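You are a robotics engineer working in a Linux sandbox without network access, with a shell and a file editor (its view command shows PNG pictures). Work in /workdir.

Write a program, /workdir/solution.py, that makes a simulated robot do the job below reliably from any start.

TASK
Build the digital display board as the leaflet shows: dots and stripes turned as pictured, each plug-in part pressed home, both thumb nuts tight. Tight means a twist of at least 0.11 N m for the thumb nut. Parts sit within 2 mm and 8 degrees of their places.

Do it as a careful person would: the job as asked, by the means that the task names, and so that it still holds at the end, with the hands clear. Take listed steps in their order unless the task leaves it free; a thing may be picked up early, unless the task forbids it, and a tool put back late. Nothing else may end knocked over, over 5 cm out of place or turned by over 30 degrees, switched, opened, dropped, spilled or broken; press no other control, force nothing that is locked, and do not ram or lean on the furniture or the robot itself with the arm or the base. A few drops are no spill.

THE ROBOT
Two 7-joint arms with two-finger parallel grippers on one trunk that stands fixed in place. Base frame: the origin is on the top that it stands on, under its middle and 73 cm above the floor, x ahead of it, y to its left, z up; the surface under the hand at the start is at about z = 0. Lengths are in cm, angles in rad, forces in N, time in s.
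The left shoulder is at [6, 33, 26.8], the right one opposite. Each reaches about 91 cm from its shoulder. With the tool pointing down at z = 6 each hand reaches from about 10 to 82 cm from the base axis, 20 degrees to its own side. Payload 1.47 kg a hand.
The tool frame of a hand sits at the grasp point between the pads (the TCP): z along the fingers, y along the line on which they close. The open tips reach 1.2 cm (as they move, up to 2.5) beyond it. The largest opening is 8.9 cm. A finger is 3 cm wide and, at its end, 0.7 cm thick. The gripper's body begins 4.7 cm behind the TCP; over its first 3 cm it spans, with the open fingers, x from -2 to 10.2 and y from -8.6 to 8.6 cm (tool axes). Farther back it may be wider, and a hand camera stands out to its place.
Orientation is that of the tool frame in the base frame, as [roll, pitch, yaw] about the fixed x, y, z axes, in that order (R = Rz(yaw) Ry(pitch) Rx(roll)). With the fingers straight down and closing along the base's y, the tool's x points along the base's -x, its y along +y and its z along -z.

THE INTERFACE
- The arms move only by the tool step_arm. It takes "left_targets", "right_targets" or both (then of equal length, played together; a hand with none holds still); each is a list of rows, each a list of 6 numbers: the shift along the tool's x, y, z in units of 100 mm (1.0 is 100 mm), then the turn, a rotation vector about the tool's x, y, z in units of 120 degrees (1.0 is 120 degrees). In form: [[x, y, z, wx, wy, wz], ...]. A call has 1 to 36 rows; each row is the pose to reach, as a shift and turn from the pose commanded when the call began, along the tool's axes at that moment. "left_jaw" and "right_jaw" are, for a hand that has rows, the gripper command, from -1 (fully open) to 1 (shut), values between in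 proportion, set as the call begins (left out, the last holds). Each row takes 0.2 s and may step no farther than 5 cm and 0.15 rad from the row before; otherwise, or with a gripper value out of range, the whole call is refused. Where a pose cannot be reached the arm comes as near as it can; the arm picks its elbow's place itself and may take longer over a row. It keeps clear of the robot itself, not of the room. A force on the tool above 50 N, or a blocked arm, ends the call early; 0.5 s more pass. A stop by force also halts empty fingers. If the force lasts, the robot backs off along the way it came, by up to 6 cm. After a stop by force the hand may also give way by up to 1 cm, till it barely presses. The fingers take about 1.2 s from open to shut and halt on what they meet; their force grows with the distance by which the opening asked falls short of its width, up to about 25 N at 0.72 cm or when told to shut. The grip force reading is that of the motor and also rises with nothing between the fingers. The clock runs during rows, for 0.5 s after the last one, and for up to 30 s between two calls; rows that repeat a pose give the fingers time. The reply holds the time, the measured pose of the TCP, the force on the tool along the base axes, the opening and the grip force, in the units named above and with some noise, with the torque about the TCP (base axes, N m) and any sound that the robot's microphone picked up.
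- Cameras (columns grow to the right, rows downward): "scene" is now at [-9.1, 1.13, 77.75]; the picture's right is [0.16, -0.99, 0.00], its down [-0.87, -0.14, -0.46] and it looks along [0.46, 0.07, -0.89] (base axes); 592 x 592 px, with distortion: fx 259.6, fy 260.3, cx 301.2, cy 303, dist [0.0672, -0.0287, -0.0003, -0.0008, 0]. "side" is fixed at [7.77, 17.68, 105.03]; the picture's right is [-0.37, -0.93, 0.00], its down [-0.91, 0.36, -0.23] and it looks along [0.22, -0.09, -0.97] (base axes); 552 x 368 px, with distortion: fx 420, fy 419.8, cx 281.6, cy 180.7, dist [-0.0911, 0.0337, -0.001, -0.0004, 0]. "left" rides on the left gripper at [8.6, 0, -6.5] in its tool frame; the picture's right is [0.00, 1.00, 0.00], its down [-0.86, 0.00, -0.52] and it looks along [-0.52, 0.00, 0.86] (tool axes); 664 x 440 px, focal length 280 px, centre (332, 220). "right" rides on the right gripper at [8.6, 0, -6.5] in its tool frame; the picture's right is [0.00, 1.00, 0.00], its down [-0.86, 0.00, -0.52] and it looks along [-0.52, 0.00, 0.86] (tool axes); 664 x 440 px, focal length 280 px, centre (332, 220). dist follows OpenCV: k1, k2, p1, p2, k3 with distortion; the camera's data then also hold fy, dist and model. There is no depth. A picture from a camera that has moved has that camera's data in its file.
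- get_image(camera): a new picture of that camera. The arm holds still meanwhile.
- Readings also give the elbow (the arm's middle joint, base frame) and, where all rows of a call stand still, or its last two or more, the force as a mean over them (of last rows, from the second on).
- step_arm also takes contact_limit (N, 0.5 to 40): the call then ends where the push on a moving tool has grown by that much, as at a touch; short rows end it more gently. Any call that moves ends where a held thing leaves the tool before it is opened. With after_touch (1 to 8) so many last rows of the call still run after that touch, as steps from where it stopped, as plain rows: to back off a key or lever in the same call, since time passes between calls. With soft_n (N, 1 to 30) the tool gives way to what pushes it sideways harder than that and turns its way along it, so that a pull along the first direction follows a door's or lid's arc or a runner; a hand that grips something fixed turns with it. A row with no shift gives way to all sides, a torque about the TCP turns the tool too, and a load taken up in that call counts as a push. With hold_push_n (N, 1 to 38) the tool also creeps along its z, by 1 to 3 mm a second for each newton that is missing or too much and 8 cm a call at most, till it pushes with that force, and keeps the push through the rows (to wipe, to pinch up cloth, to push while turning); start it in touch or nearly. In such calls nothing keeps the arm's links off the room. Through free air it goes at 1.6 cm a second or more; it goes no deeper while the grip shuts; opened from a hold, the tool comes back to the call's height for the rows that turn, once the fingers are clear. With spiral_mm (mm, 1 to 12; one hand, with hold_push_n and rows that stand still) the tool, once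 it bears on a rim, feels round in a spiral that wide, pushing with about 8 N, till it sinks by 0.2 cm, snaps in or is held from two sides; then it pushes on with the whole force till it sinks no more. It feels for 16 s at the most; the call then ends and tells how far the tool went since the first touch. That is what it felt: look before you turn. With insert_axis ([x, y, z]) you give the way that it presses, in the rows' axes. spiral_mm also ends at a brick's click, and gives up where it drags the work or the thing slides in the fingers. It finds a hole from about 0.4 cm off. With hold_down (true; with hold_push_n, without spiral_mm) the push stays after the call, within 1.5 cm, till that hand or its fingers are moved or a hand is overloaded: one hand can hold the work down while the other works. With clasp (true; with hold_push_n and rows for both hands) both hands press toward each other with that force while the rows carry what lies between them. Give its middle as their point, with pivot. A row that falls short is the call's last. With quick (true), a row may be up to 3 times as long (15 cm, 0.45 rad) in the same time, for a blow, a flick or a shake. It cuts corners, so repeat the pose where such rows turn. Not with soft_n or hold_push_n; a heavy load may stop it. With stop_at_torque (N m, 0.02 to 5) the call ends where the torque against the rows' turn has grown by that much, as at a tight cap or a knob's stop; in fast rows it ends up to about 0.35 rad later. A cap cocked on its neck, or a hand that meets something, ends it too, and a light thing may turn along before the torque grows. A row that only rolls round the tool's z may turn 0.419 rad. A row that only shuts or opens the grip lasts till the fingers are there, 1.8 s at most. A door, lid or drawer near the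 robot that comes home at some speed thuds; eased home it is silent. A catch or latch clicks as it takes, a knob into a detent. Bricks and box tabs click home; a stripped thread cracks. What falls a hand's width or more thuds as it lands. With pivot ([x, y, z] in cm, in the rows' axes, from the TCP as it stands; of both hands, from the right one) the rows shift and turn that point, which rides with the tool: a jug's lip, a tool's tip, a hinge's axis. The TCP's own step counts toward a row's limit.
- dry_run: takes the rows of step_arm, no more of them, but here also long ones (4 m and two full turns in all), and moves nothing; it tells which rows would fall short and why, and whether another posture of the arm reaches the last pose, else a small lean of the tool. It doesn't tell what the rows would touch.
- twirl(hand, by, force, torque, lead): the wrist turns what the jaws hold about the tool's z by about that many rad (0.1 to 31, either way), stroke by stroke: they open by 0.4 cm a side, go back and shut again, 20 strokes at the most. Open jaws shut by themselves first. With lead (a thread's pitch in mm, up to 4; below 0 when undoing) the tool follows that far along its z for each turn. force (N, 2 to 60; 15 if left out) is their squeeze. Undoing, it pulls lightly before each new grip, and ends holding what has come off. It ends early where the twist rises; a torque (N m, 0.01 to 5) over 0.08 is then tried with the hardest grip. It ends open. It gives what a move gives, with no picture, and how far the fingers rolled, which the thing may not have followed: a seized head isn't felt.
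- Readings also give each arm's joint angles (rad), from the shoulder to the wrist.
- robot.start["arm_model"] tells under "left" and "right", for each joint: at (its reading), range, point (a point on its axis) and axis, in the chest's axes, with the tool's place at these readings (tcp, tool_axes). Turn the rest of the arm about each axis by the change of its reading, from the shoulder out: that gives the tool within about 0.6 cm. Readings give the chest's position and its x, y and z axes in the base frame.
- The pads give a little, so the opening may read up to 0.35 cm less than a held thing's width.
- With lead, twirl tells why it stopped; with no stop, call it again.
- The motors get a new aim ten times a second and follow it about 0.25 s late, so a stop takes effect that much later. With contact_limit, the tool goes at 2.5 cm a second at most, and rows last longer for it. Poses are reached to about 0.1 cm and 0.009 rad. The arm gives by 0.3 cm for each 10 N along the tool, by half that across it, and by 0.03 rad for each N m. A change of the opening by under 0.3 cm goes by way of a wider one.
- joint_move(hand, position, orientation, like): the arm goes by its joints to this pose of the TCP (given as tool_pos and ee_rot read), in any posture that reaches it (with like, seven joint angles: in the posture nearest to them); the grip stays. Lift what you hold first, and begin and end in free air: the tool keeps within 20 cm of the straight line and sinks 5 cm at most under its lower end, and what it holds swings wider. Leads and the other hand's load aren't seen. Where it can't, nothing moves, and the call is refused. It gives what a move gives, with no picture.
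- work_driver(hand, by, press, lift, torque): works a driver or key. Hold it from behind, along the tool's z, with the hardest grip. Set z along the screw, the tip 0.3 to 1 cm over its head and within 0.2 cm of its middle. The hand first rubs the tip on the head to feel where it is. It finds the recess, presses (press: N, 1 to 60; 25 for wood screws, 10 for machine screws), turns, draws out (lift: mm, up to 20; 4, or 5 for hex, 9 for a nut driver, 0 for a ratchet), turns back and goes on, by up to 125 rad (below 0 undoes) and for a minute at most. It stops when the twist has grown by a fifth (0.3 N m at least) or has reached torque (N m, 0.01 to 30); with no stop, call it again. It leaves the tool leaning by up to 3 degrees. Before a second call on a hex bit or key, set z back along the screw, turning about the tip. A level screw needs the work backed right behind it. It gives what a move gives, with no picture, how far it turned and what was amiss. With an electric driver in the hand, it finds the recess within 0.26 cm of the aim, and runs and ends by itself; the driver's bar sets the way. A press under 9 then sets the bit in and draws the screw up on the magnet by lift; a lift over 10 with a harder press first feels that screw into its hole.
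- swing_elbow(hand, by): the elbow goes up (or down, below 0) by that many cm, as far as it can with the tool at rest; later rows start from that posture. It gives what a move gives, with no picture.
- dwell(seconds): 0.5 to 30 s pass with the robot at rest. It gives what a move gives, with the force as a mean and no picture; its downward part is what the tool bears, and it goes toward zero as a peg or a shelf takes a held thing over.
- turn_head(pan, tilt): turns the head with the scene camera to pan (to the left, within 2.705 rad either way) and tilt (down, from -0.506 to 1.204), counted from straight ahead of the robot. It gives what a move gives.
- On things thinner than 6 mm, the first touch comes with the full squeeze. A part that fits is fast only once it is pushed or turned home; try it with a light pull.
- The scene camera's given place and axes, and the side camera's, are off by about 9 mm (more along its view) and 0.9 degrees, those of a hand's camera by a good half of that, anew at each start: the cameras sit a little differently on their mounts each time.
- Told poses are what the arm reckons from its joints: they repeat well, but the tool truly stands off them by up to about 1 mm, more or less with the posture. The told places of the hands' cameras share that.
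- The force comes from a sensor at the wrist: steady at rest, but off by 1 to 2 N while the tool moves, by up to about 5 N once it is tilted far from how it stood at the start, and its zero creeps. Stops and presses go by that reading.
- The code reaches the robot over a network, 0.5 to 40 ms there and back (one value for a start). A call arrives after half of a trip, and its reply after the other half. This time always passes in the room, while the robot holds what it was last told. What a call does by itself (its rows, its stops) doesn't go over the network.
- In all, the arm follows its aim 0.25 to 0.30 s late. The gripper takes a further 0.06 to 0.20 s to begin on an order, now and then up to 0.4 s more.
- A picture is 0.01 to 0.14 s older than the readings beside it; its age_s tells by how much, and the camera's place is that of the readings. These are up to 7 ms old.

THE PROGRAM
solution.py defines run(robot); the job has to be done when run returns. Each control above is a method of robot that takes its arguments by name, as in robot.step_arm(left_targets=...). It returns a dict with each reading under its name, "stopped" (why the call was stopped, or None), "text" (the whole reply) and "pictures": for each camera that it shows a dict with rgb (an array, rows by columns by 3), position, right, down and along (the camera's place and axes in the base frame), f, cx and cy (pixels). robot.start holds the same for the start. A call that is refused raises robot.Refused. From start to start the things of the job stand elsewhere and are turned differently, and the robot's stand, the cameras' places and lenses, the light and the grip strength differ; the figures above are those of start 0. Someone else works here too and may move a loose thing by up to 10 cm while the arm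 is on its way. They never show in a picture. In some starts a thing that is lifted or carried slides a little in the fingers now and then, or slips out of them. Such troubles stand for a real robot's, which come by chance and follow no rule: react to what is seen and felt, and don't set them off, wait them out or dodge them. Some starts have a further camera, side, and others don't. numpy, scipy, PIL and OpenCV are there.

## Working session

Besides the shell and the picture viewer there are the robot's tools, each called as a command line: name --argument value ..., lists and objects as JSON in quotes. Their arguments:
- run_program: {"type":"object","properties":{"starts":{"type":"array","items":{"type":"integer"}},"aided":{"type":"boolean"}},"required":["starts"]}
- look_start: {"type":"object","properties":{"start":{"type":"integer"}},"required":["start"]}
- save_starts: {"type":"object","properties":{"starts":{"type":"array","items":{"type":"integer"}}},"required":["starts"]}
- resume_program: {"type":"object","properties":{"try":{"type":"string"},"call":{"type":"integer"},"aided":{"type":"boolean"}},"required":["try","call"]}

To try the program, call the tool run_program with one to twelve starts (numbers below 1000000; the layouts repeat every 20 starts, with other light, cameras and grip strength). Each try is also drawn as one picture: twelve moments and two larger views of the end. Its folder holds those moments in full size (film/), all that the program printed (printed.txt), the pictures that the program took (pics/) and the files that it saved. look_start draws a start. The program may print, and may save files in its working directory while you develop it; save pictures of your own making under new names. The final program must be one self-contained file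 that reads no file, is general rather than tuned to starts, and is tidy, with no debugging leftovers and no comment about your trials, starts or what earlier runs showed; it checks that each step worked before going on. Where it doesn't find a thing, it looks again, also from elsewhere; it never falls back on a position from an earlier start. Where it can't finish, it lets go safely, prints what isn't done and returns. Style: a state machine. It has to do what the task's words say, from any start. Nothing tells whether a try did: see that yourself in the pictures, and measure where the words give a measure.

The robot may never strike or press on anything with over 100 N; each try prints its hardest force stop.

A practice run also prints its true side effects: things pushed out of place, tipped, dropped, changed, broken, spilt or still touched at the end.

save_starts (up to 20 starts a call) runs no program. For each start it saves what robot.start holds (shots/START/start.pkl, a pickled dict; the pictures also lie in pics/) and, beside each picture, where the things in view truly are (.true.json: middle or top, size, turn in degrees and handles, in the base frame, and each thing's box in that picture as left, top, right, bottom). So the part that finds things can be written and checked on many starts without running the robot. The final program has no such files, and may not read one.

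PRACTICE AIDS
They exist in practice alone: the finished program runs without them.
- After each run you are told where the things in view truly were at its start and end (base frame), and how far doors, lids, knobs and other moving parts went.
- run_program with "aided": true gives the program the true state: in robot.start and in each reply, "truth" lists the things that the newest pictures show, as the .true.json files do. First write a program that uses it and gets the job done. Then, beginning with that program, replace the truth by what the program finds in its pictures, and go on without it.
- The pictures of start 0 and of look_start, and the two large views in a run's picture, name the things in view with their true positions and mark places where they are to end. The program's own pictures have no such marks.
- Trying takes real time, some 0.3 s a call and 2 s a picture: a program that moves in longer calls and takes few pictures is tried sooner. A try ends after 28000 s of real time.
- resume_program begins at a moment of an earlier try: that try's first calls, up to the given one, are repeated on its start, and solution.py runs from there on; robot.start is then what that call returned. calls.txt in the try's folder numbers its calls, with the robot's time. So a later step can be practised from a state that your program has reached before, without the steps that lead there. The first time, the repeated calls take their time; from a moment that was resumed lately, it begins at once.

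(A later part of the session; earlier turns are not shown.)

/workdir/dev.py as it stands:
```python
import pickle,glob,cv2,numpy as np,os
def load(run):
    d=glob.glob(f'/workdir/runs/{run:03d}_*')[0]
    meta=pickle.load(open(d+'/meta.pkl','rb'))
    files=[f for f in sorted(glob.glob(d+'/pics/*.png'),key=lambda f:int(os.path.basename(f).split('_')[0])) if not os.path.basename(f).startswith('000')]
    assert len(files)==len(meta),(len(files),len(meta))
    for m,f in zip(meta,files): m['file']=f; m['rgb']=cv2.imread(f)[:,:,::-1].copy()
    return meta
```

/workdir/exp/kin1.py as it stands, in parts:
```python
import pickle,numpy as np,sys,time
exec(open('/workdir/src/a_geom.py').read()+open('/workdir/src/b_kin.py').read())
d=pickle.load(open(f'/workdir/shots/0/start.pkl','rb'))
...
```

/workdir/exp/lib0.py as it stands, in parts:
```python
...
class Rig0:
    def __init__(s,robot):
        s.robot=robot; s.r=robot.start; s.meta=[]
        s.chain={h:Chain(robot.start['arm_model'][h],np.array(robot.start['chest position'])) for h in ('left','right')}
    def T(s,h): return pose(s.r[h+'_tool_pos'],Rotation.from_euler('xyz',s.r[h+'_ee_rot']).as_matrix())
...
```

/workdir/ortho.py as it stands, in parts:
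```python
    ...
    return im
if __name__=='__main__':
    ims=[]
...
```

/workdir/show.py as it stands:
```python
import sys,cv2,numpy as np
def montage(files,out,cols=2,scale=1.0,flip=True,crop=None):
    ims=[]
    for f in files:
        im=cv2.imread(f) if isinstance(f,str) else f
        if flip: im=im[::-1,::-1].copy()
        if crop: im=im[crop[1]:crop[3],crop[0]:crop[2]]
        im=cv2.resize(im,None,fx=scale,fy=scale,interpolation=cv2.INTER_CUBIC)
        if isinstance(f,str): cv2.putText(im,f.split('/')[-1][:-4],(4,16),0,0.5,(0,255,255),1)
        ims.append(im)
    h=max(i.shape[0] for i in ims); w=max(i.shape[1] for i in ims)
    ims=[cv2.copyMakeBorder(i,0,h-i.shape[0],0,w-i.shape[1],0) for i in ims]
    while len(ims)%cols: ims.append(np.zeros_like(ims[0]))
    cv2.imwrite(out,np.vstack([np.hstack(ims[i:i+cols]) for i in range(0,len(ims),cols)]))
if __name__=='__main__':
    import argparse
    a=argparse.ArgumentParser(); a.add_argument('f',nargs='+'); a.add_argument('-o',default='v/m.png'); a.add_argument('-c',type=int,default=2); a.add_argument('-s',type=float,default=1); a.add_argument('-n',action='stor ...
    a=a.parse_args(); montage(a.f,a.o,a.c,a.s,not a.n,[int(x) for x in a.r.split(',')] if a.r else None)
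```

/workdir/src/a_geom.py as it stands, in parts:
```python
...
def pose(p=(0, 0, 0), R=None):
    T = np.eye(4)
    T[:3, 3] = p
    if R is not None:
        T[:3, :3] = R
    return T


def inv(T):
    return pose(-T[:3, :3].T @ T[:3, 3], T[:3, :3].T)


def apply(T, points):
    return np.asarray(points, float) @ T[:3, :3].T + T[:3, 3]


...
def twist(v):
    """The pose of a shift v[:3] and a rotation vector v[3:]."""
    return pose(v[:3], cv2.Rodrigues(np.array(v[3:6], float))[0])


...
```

View /workdir/v/m.png

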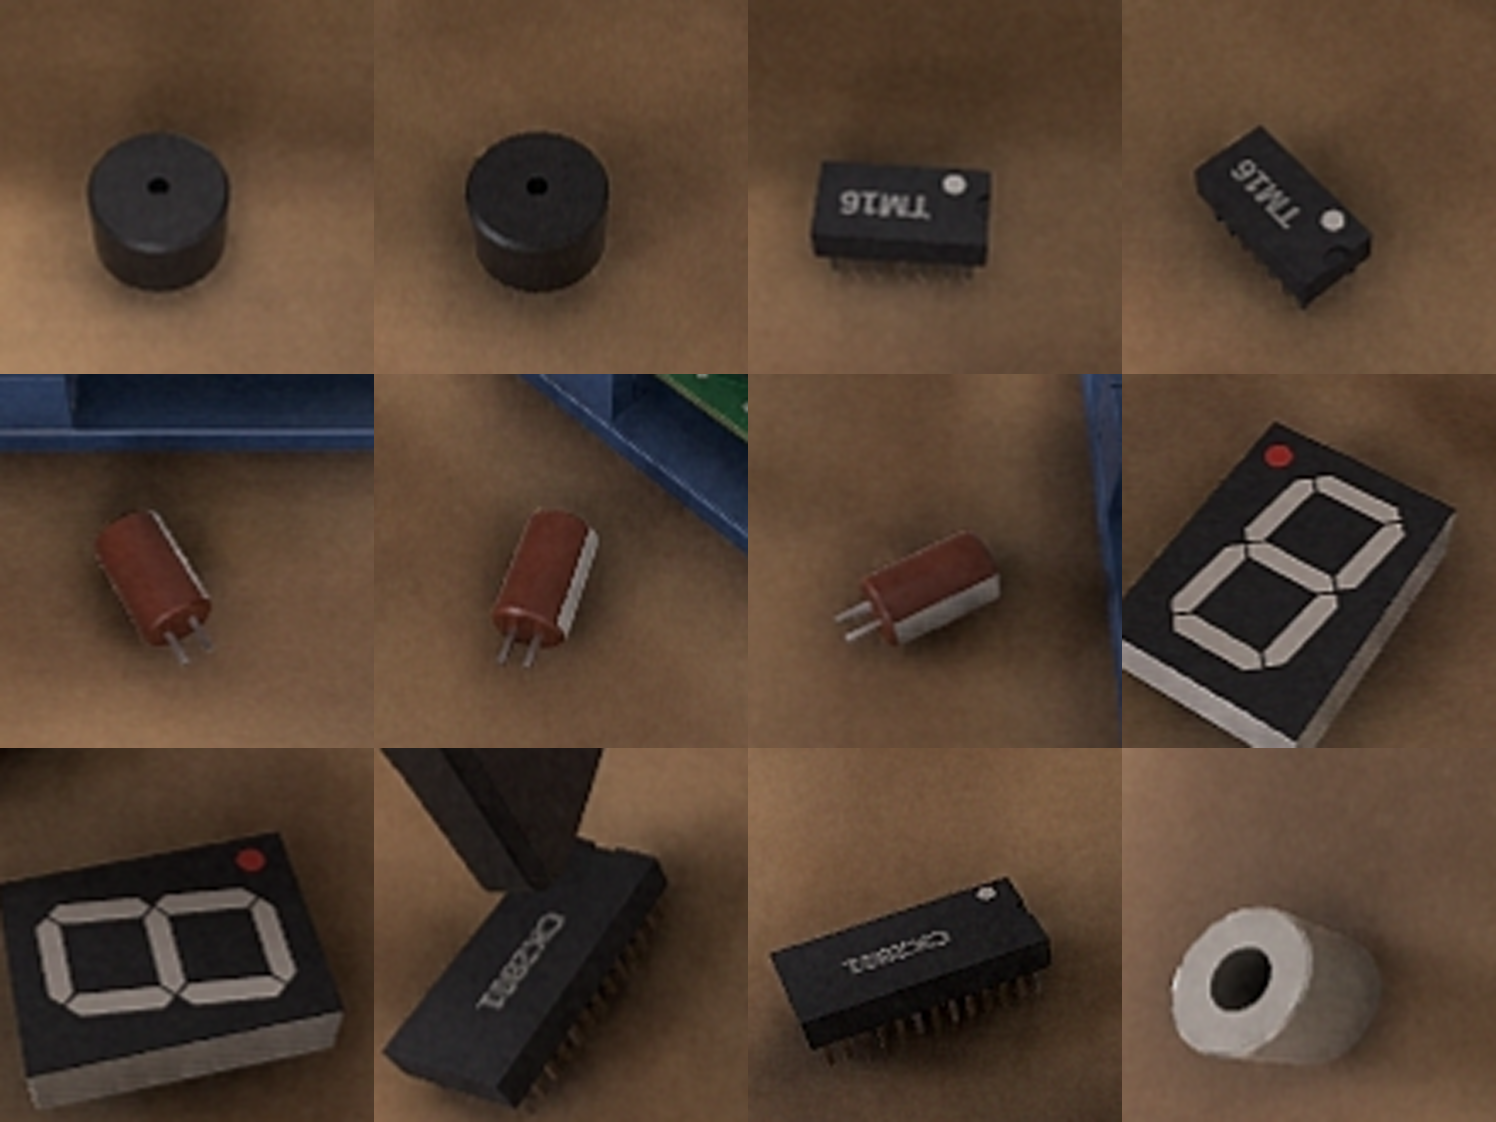

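View /workdir/v/m2.png

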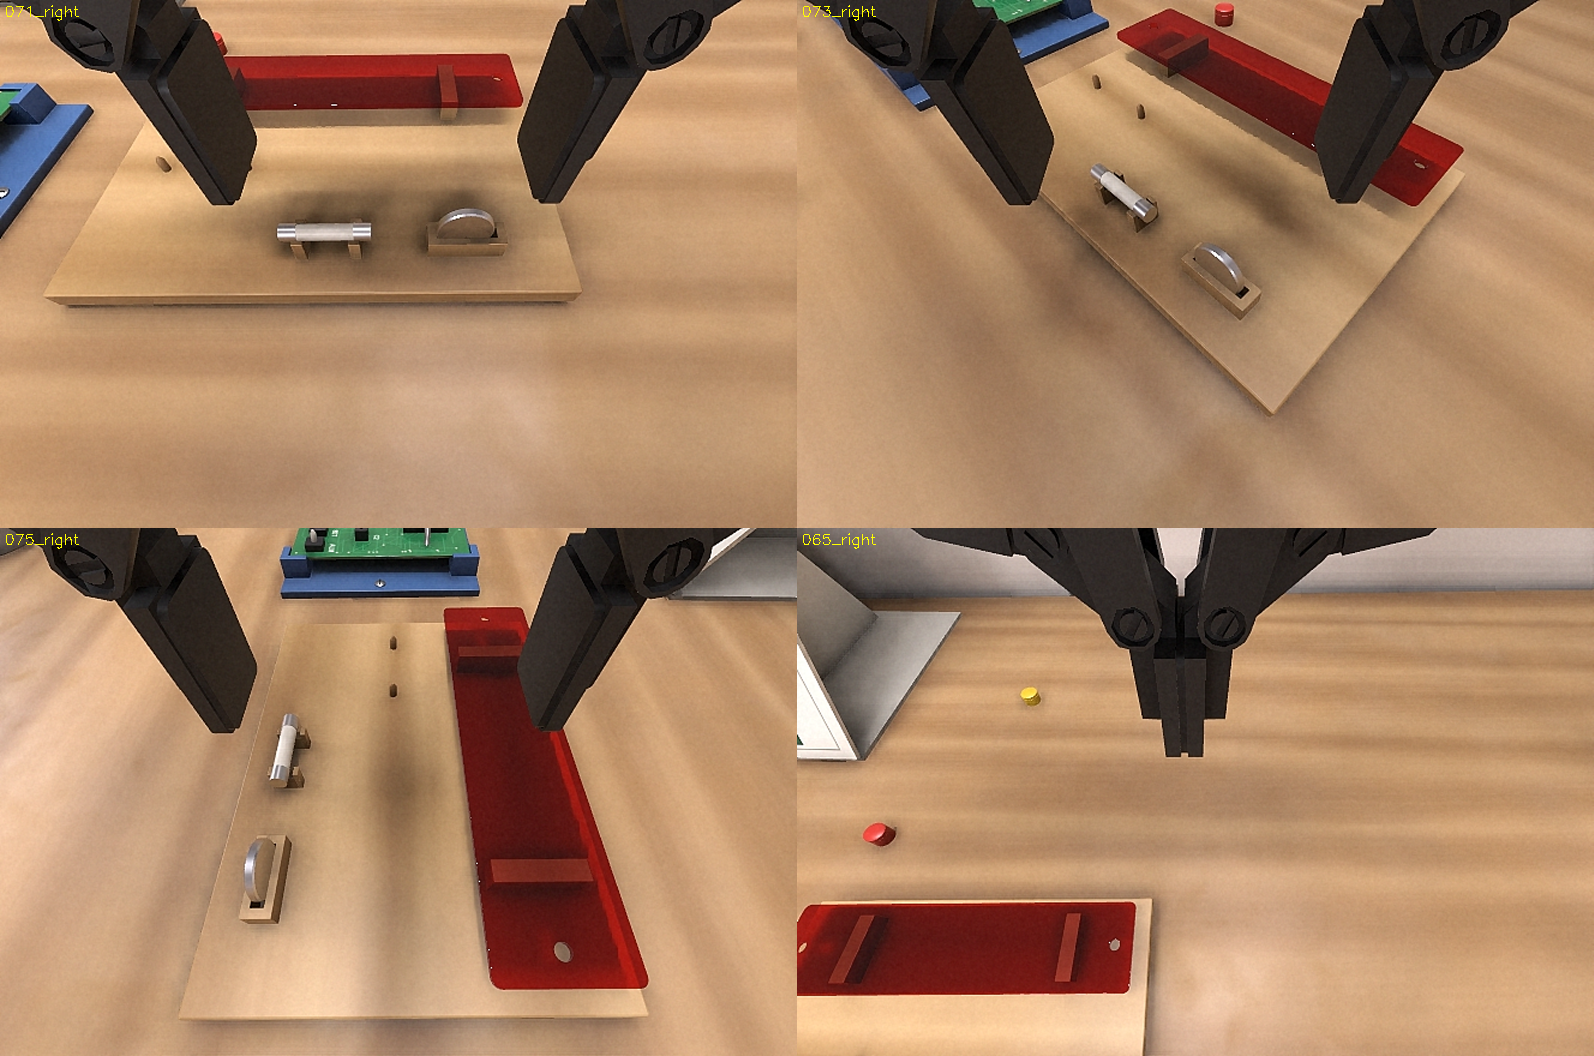

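```bash
cd /workdir; cat > exp/ba0.py <<'E'
exec(open('/workdir/src/a_geom.py').read())
import sys; sys.path.insert(0,'/workdir')
from dev import *
M=load(3)[:16]
def told(m): 
    R=np.array([m['right'],m['down'],m['along']]).T
    return pose(m['position'],Rotation.from_matrix(R).as_matrix())
def proj(C,P,f=280,c=(332,220)):
    d=apply(inv(C),P); return d[...,:2]/d[...,2:]*f+c
def back(C,uv,z):
    d=np.c_[(uv-[332,220])/280,np.ones(len(uv))]@C[:3,:3].T
    return C[:3,3]+d*((z-C[2,3])/d[:,2])[:,None]
def dots(m):
    im=m['rgb'].astype('f4'); r=im[:,:,0]
    g=cv2.GaussianBlur(r,(0,0),1.2)-cv2.GaussianBlur(r,(0,0),3)
    med=cv2.medianBlur(m['rgb'],9).astype('f4'); green=(med[:,:,1]>1.12*med[:,:,0])&(med[:,:,1]>1.1*med[:,:,2])
    green=cv2.erode(green.astype('u1'),np.ones((7,7)))>0
    pk=(g==cv2.dilate(g,np.ones((7,7))))&(g>12)&green
    out=[]
    for v,u in zip(*np.nonzero(pk)):
        if not(6<u<657 and 6<v<433): continue
        p=r[v-5:v+6,u-5:u+6]-med[v,u,0]; t=0.35*p[5,5]; lab,n=ndimage.label(p>t); k=lab==lab[5,5]
        if k[0].any() or k[-1].any() or k[:,0].any() or k[:,-1].any() or n>1 or lab[5,5]==0: continue
        w=np.maximum(p-t*0.6,0)*ndimage.binary_dilation(k); cy,cx=ndimage.center_of_mass(w); out.append((u-5+cx,v-5+cy))
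    return np.array(out)
if __name__=='__main__':
    D=[dots(m) for m in M]; C0=[told(m) for m in M]; print([len(d) for d in D])
    from scipy.spatial import cKDTree
    def cost(x,s):
        P=[back(c@twist(x[:6]),d,x[6])[:,:2] for c,d in zip(C0,D)]
        A=np.vstack(P); t=cKDTree(A); d,_=t.query(A,k=6); return -np.exp(-d[:,1:]**2/2/s**2).mean()
    best=None
    for z in (1.4,1.8,2.2,2.6):
        x=np.r_[np.zeros(6),z]; sc=np.array([1,1,1,.05,.05,.05,1])
        for s in (0.5,0.25,0.1): x=optimize.minimize(lambda y:cost(y*sc,s),x/sc,method='Powell',options=dict(xtol=1e-2,ftol=1e-3)).x*sc
        print(z,x.round(3),cost(x,0.1))
        if best is None or cost(x,.1)<cost(best,.1): best=x
    x=best
    P=[back(c@twist(x[:6]),d,x[6])[:,:2] for c,d in zip(C0,D)]
    A=np.vstack(P); view=np.concatenate([[i]*len(p) for i,p in enumerate(P)]); UV=np.vstack(D)
    from scipy.cluster.hierarchy import fclusterdata
    lab=fclusterdata(A,0.22,'distance',method='average'); ids=[l for l in set(lab) if (lab==l).sum()>=4]
    keep=np.isin(lab,ids); idx=np.array([ids.index(l) for l in lab[keep]]); view=view[keep]; UV=UV[keep]
    pts=np.array([A[lab==l].mean(0) for l in ids]); n=len(pts); print(n,keep.sum())
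    def res(y,free,intr):
        pts=np.c_[y[10:10+2*n].reshape(-1,2),np.full(n,y[6])]; out=np.zeros_like(UV); e=y[10+2*n:].reshape(-1,6)
        for i,c in enumerate(C0):
            k=view==i
            out[k]=proj(c@twist(e[i]*[1,1,1,.03,.03,.03]*free)@twist(y[:6]),pts[idx[k]],280+y[7]*intr,np.array([332,220])+y[8:10]*intr)-UV[k]
        return np.r_[out.ravel(),e.ravel()/0.03*0.15,y[7:10]*0.01]
    for free,intr in ((0,0),(0,1),(1,0),(1,1)):
        y=np.r_[x,0,0,0,pts.ravel(),np.zeros(6*len(M))]
        r=optimize.least_squares(res,y,args=(free,intr),loss='soft_l1',f_scale=0.3,max_nfev=25); y=r.x
        print(free,intr,y[:10].round(4),'rms',np.median(np.abs(r.fun[:UV.size]))*1.48, y[10+2*n:].reshape(-1,6).std(0).round(3))
    e=y[10+2*n:].reshape(-1,6)
    pickle.dump(dict(y=y[:10],C=[c@twist(e[i]*[1,1,1,.03,.03,.03])@twist(y[:6]) for i,c in enumerate(C0)],pts=y[10:10+2*n].reshape(-1,2)),open('/workdir/exp/ba0.pkl','wb'))
E
python3 exp/ba0.py
```

```text
[38, 28, 30, 32, 30, 30, 37, 24, 31, 32, 25, 29, 43, 20, 35, 38]
1.4 [-0.269  0.386  0.166 -0.002 -0.004  0.005  1.393] -0.8400374531081998
1.8 [-2.93e-01  4.02e-01  1.57e-01 -1.00e-03 -2.00e-03  5.00e-03  1.41e+00] -0.8397149918615103
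2.2 [-0.238  0.427  0.15  -0.    -0.006  0.005  1.421] -0.8367251269248585
2.6 [-2.660e-01  4.000e-01  1.610e-01 -1.000e-03 -4.000e-03  5.000e-03
  1.399e+00] -0.8397736585566618
45 465
0 0 [-2.8090e-01  4.1360e-01  1.6880e-01 -3.0000e-04 -3.2000e-03  5.3000e-03
  1.3976e+00  0.0000e+00  0.0000e+00 -0.0000e+00] rms 0.3147691848825275 [0. 0. 0. 0. 0. 0.]
0 1 [-3.0810e-01  4.2320e-01  2.1050e-01 -2.0000e-04 -5.0000e-03  6.0000e-03
  1.4106e+00 -1.0545e+00 -1.0755e+00  6.2800e-02] rms 0.3025596431499332 [0. 0. 0. 0. 0. 0.]
1 0 [-0.2835  0.3966  0.1321 -0.0015 -0.0036  0.009   1.4112 -0.      0.
  0.    ] rms 0.06646214762408931 [0.015 0.029 0.021 0.024 0.022 0.024]
1 1 [-3.0640e-01  3.8090e-01  1.4510e-01 -7.0000e-04 -3.7000e-03  8.4000e-03
  1.3991e+00  2.3070e-01 -5.2940e-01 -3.8970e-01] rms 0.05634661748820068 [0.013 0.027 0.02  0.025 0.017 0.023]
```

```bash
cd /workdir; cat > exp/or1.py <<'E'
import sys; sys.path.insert(0,'/workdir/exp')
from ba0 import *
B=pickle.load(open('/workdir/exp/ba0.pkl','rb'))
def ortho(i,z,x0,x1,y0,y1,k):
    Xg,Yg=np.meshgrid(np.arange(x1,x0,-1/k),np.arange(y1,y0,-1/k),indexing='ij')
    uv=proj(B['C'][i],np.dstack([Xg,Yg,Xg*0+z]),280.23,np.array([331.47,219.61])).astype('f4')
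    return cv2.remap(M[i]['rgb'][:,:,::-1].copy(),uv[...,0],uv[...,1],cv2.INTER_CUBIC,borderValue=0)
def grid(im,x0,x1,y0,y1,k,st=1):
    for y in np.arange(np.ceil(y0),y1,st): cv2.line(im,(int(round((y1-y)*k)),0),(int(round((y1-y)*k)),8),(0,255,255),1); cv2.putText(im,f'{y:g}',(int((y1-y)*k)-5,20),0,0.4,(0,255,255),1)
    for x in np.arange(np.ceil(x0),x1,st): cv2.line(im,(0,int(round((x1-x)*k))),(8,int(round((x1-x)*k))),(0,255,255),1); cv2.putText(im,f'{x:g}',(10,int((x1-x)*k)+4),0,0.4,(0,255,255),1)
if __name__=='__main__':
    a=(26,41,-10,16,70)
    S=np.array([ortho(i,1.95,*a) for i in (0,3,4,5,6,8,9,10,11,12,14,15)]).astype('f4'); S[S.sum(-1)==0]=np.nan
    im=np.nan_to_num(np.nanmedian(S,0)); im=(255*(im/255)**0.6).astype('u1'); grid(im,*a); cv2.imwrite('/workdir/v/m.png',im)
E
python3 exp/or1.py
```

```text
/workdir/exp/or1.py:14: RuntimeWarning: All-NaN slice encountered
  im=np.nan_to_num(np.nanmedian(S,0)); im=(255*(im/255)**0.6).astype('u1'); grid(im,*a); cv2.imwrite('/workdir/v/m.png',im)
```

View /workdir/v/m.png

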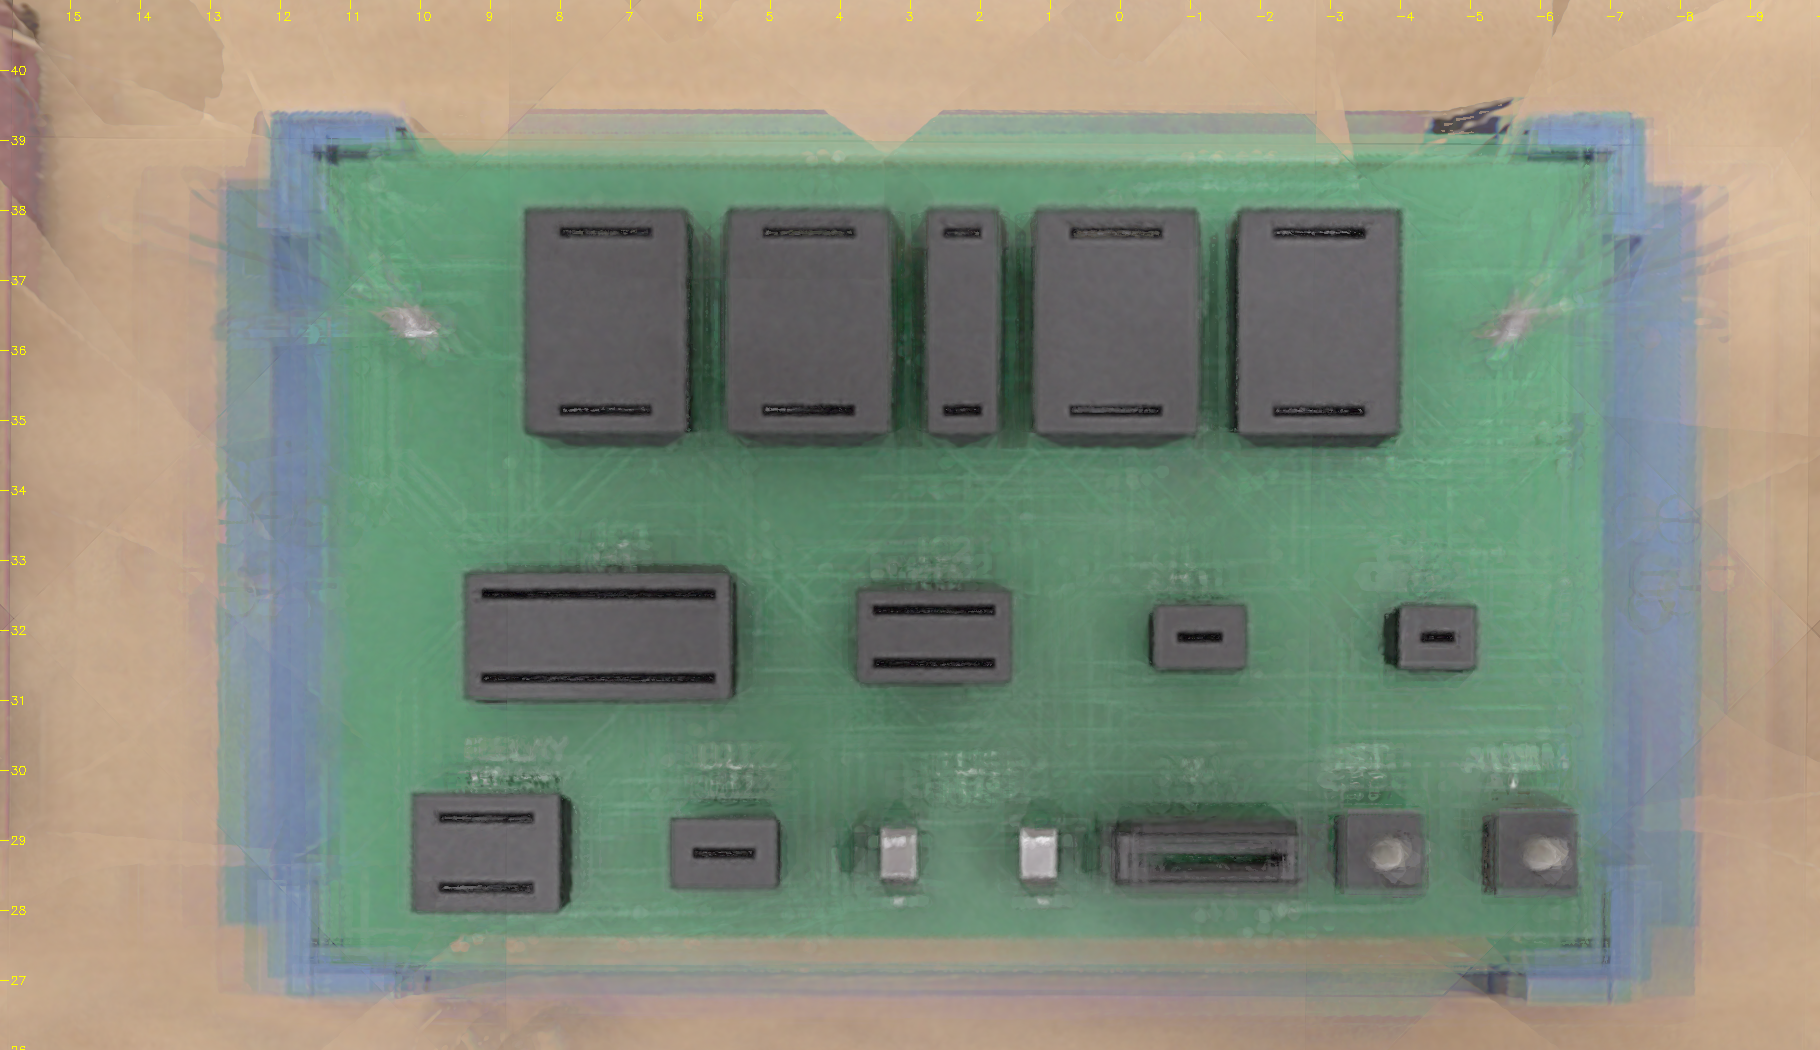

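```bash
cd /workdir; cat > exp/col0.py <<'E'
import sys; sys.path.insert(0,'/workdir')
from dev import *
def wood(rgb):
    p=rgb[::4,::4].reshape(-1,3).astype('f4')+1; a=np.log(p[:,0]/p[:,1]); b=np.log(p[:,1]/p[:,2])
    k=(a>0.15)&(a<0.55)&(b>0.15)&(b<0.7)&(p[:,0]>60)
    return np.median(a[k]).round(2),np.median(b[k]).round(2),int(np.median(p[k,1])),k.mean().round(2)
print([tuple(map(float,wood(m['rgb']))) for m in load(3)[::2]])
for s in range(20):
    d=pickle.load(open(f'/workdir/shots/{s}/start.pkl','rb'))
    print(s,[tuple(round(float(x),2) for x in wood(d['pictures'][h]['rgb'])) for h in ('left','right')])
from show import montage
montage([f'/workdir/shots/{s}/pics/000_{h}.png' for s,h in [(2,'left'),(7,'left'),(12,'left'),(4,'left'),(11,'left'),(17,'left'),(14,'left'),(16,'left'),(5,'left')]],'/workdir/v/m.png',3,1.1,True,(30,150,630,440))
E
python3 exp/col0.py | sed 's/0000000[0-9]*//g; s/9999999[0-9]*/9/g'
cat > exp/or2.py <<'E'
import sys; sys.path.insert(0,'/workdir/exp')
from or1 import *
def sharp(x0,x1,y0,y1,zs):
    out=[]
    for z in zs:
        S=np.array([ortho(i,z,x0,x1,y0,y1,40) for i in range(15)]).astype('f4'); S[S.sum(-1)==0]=np.nan
        S/=np.nanmean(S,(1,2,3),keepdims=True)
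        im=np.nanmedian(S,0); out.append(np.nanmedian(np.abs(S-im),0).mean())
    return zs[np.argmin(out)]
import warnings; warnings.simplefilter('ignore')
zs=np.arange(1.4,3,0.025)
for n,a in dict(dig=(34.8,35.5,6.3,8.2),ic1=(31.1,32.7,5.8,9.2),c1=(31.6,32.2,-1.7,-0.6),rel=(28.1,29.5,8.1,10),clip=(28.4,29.2,2.9,3.5),cell=(28.4,29.3,-2.4,0),set=(28.3,29.3,-4.3,-3.2),corner=(37.5,39.4,10.4,12.2)).items(): print(n,sharp(*a,zs))
E
python3 exp/or2.py
```

```text
[(0.25999999046325684, 0.3100000023841858, 126.0, 0.5), (0.25999999046325684, 0.3199999928474426, 151.0, 0.28), (0.25, 0.30000001192092896, 141.0, 0.53), (0.23999999463558197, 0.28999999165534973, 136.0, 0.6), (0.23999999463558197, 0.2800000011920929, 159.0, 0.53), (0.25, 0.28999999165534973, 132.0, 0.49), (0.25, 0.28999999165534973, 135.0, 0.55), (0.25, 0.28999999165534973, 145.0, 0.47), (0.25, 0.30000001192092896, 135.0, 0.48), (0.25, 0.30000001192092896, 144.0, 0.71), (0.25, 0.30000001192092896, 141.0, 0.71), (0.25, 0.30000001192092896, 151.0, 0.72), (0.25, 0.30000001192092896, 156.0, 0.72), (0.23999999463558197, 0.30000001192092896, 152.0, 0.84), (0.23000000417232513, 0.27000001072883606, 159.0, 0.74), (0.23999999463558197, 0.3100000023841858, 156.0, 0.71), (0.25, 0.28999999165534973, 143.0, 0.55), (0.27000001072883606, 0.3100000023841858, 108.0, 0.61), (0.2800000011920929, 0.3100000023841858, 95.0, 0.56), (0.27000001072883606, 0.30000001192092896, 109.0, 0.61), (0.25, 0.27000001072883606, 123.0, 0.56), (0.25999999046325684, 0.2800000011920929, 94.0, 0.61)]
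0 [(0.28, 0.34, 80.0, 0.39), (0.26, 0.3, 127.0, 0.46)]
1 [(0.27, 0.32, 82.0, 0.34), (0.27, 0.3, 135.0, 0.39)]
2 [(0.28, 0.4, 92.0, 0.36), (0.25, 0.36, 142.0, 0.4)]
3 [(0.24, 0.33, 101.0, 0.4), (0.24, 0.34, 130.0, 0.48)]
4 [(0.3, 0.38, 86.0, 0.4), (0.24, 0.36, 125.0, 0.47)]
5 [(0.27, 0.34, 90.0, 0.39), (0.29, 0.34, 117.0, 0.43)]
6 [(0.24, 0.29, 114.0, 0.44), (0.26, 0.33, 133.0, 0.47)]
7 [(0.28, 0.36, 109.0, 0.24), (0.29, 0.36, 146.0, 0.51)]
8 [(0.26, 0.34, 95.0, 0.39), (0.25, 0.35, 118.0, 0.41)]
9 [(0.28, 0.34, 95.0, 0.39), (0.26, 0.33, 105.0, 0.43)]
10 [(0.27, 0.36, 100.0, 0.43), (0.25, 0.35, 124.0, 0.5)]
11 [(0.28, 0.35, 87.0, 0.38), (0.29, 0.37, 115.0, 0.38)]
12 [(0.26, 0.31, 103.0, 0.36), (0.22, 0.29, 123.0, 0.33)]
13 [(0.28, 0.35, 85.0, 0.42), (0.22, 0.31, 122.0, 0.47)]
14 [(0.32, 0.36, 82.0, 0.39), (0.27, 0.34, 123.0, 0.43)]
15 [(0.27, 0.34, 88.0, 0.36), (0.28, 0.36, 113.0, 0.43)]
16 [(0.22, 0.32, 100.0, 0.35), (0.21, 0.3, 122.0, 0.4)]
17 [(0.31, 0.37, 89.0, 0.39), (0.28, 0.37, 106.0, 0.53)]
18 [(0.28, 0.38, 93.0, 0.43), (0.28, 0.34, 117.0, 0.49)]
19 [(0.3, 0.39, 103.0, 0.42), (0.26, 0.36, 155.0, 0.52)]
dig 1.9749999999999979
ic1 1.9749999999999979
c1 1.9749999999999979
rel 1.9749999999999979
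clip 2.9749999999999943
cell 2.2999999999999967
set 1.7999999999999985
corner 1.4249999999999998
```

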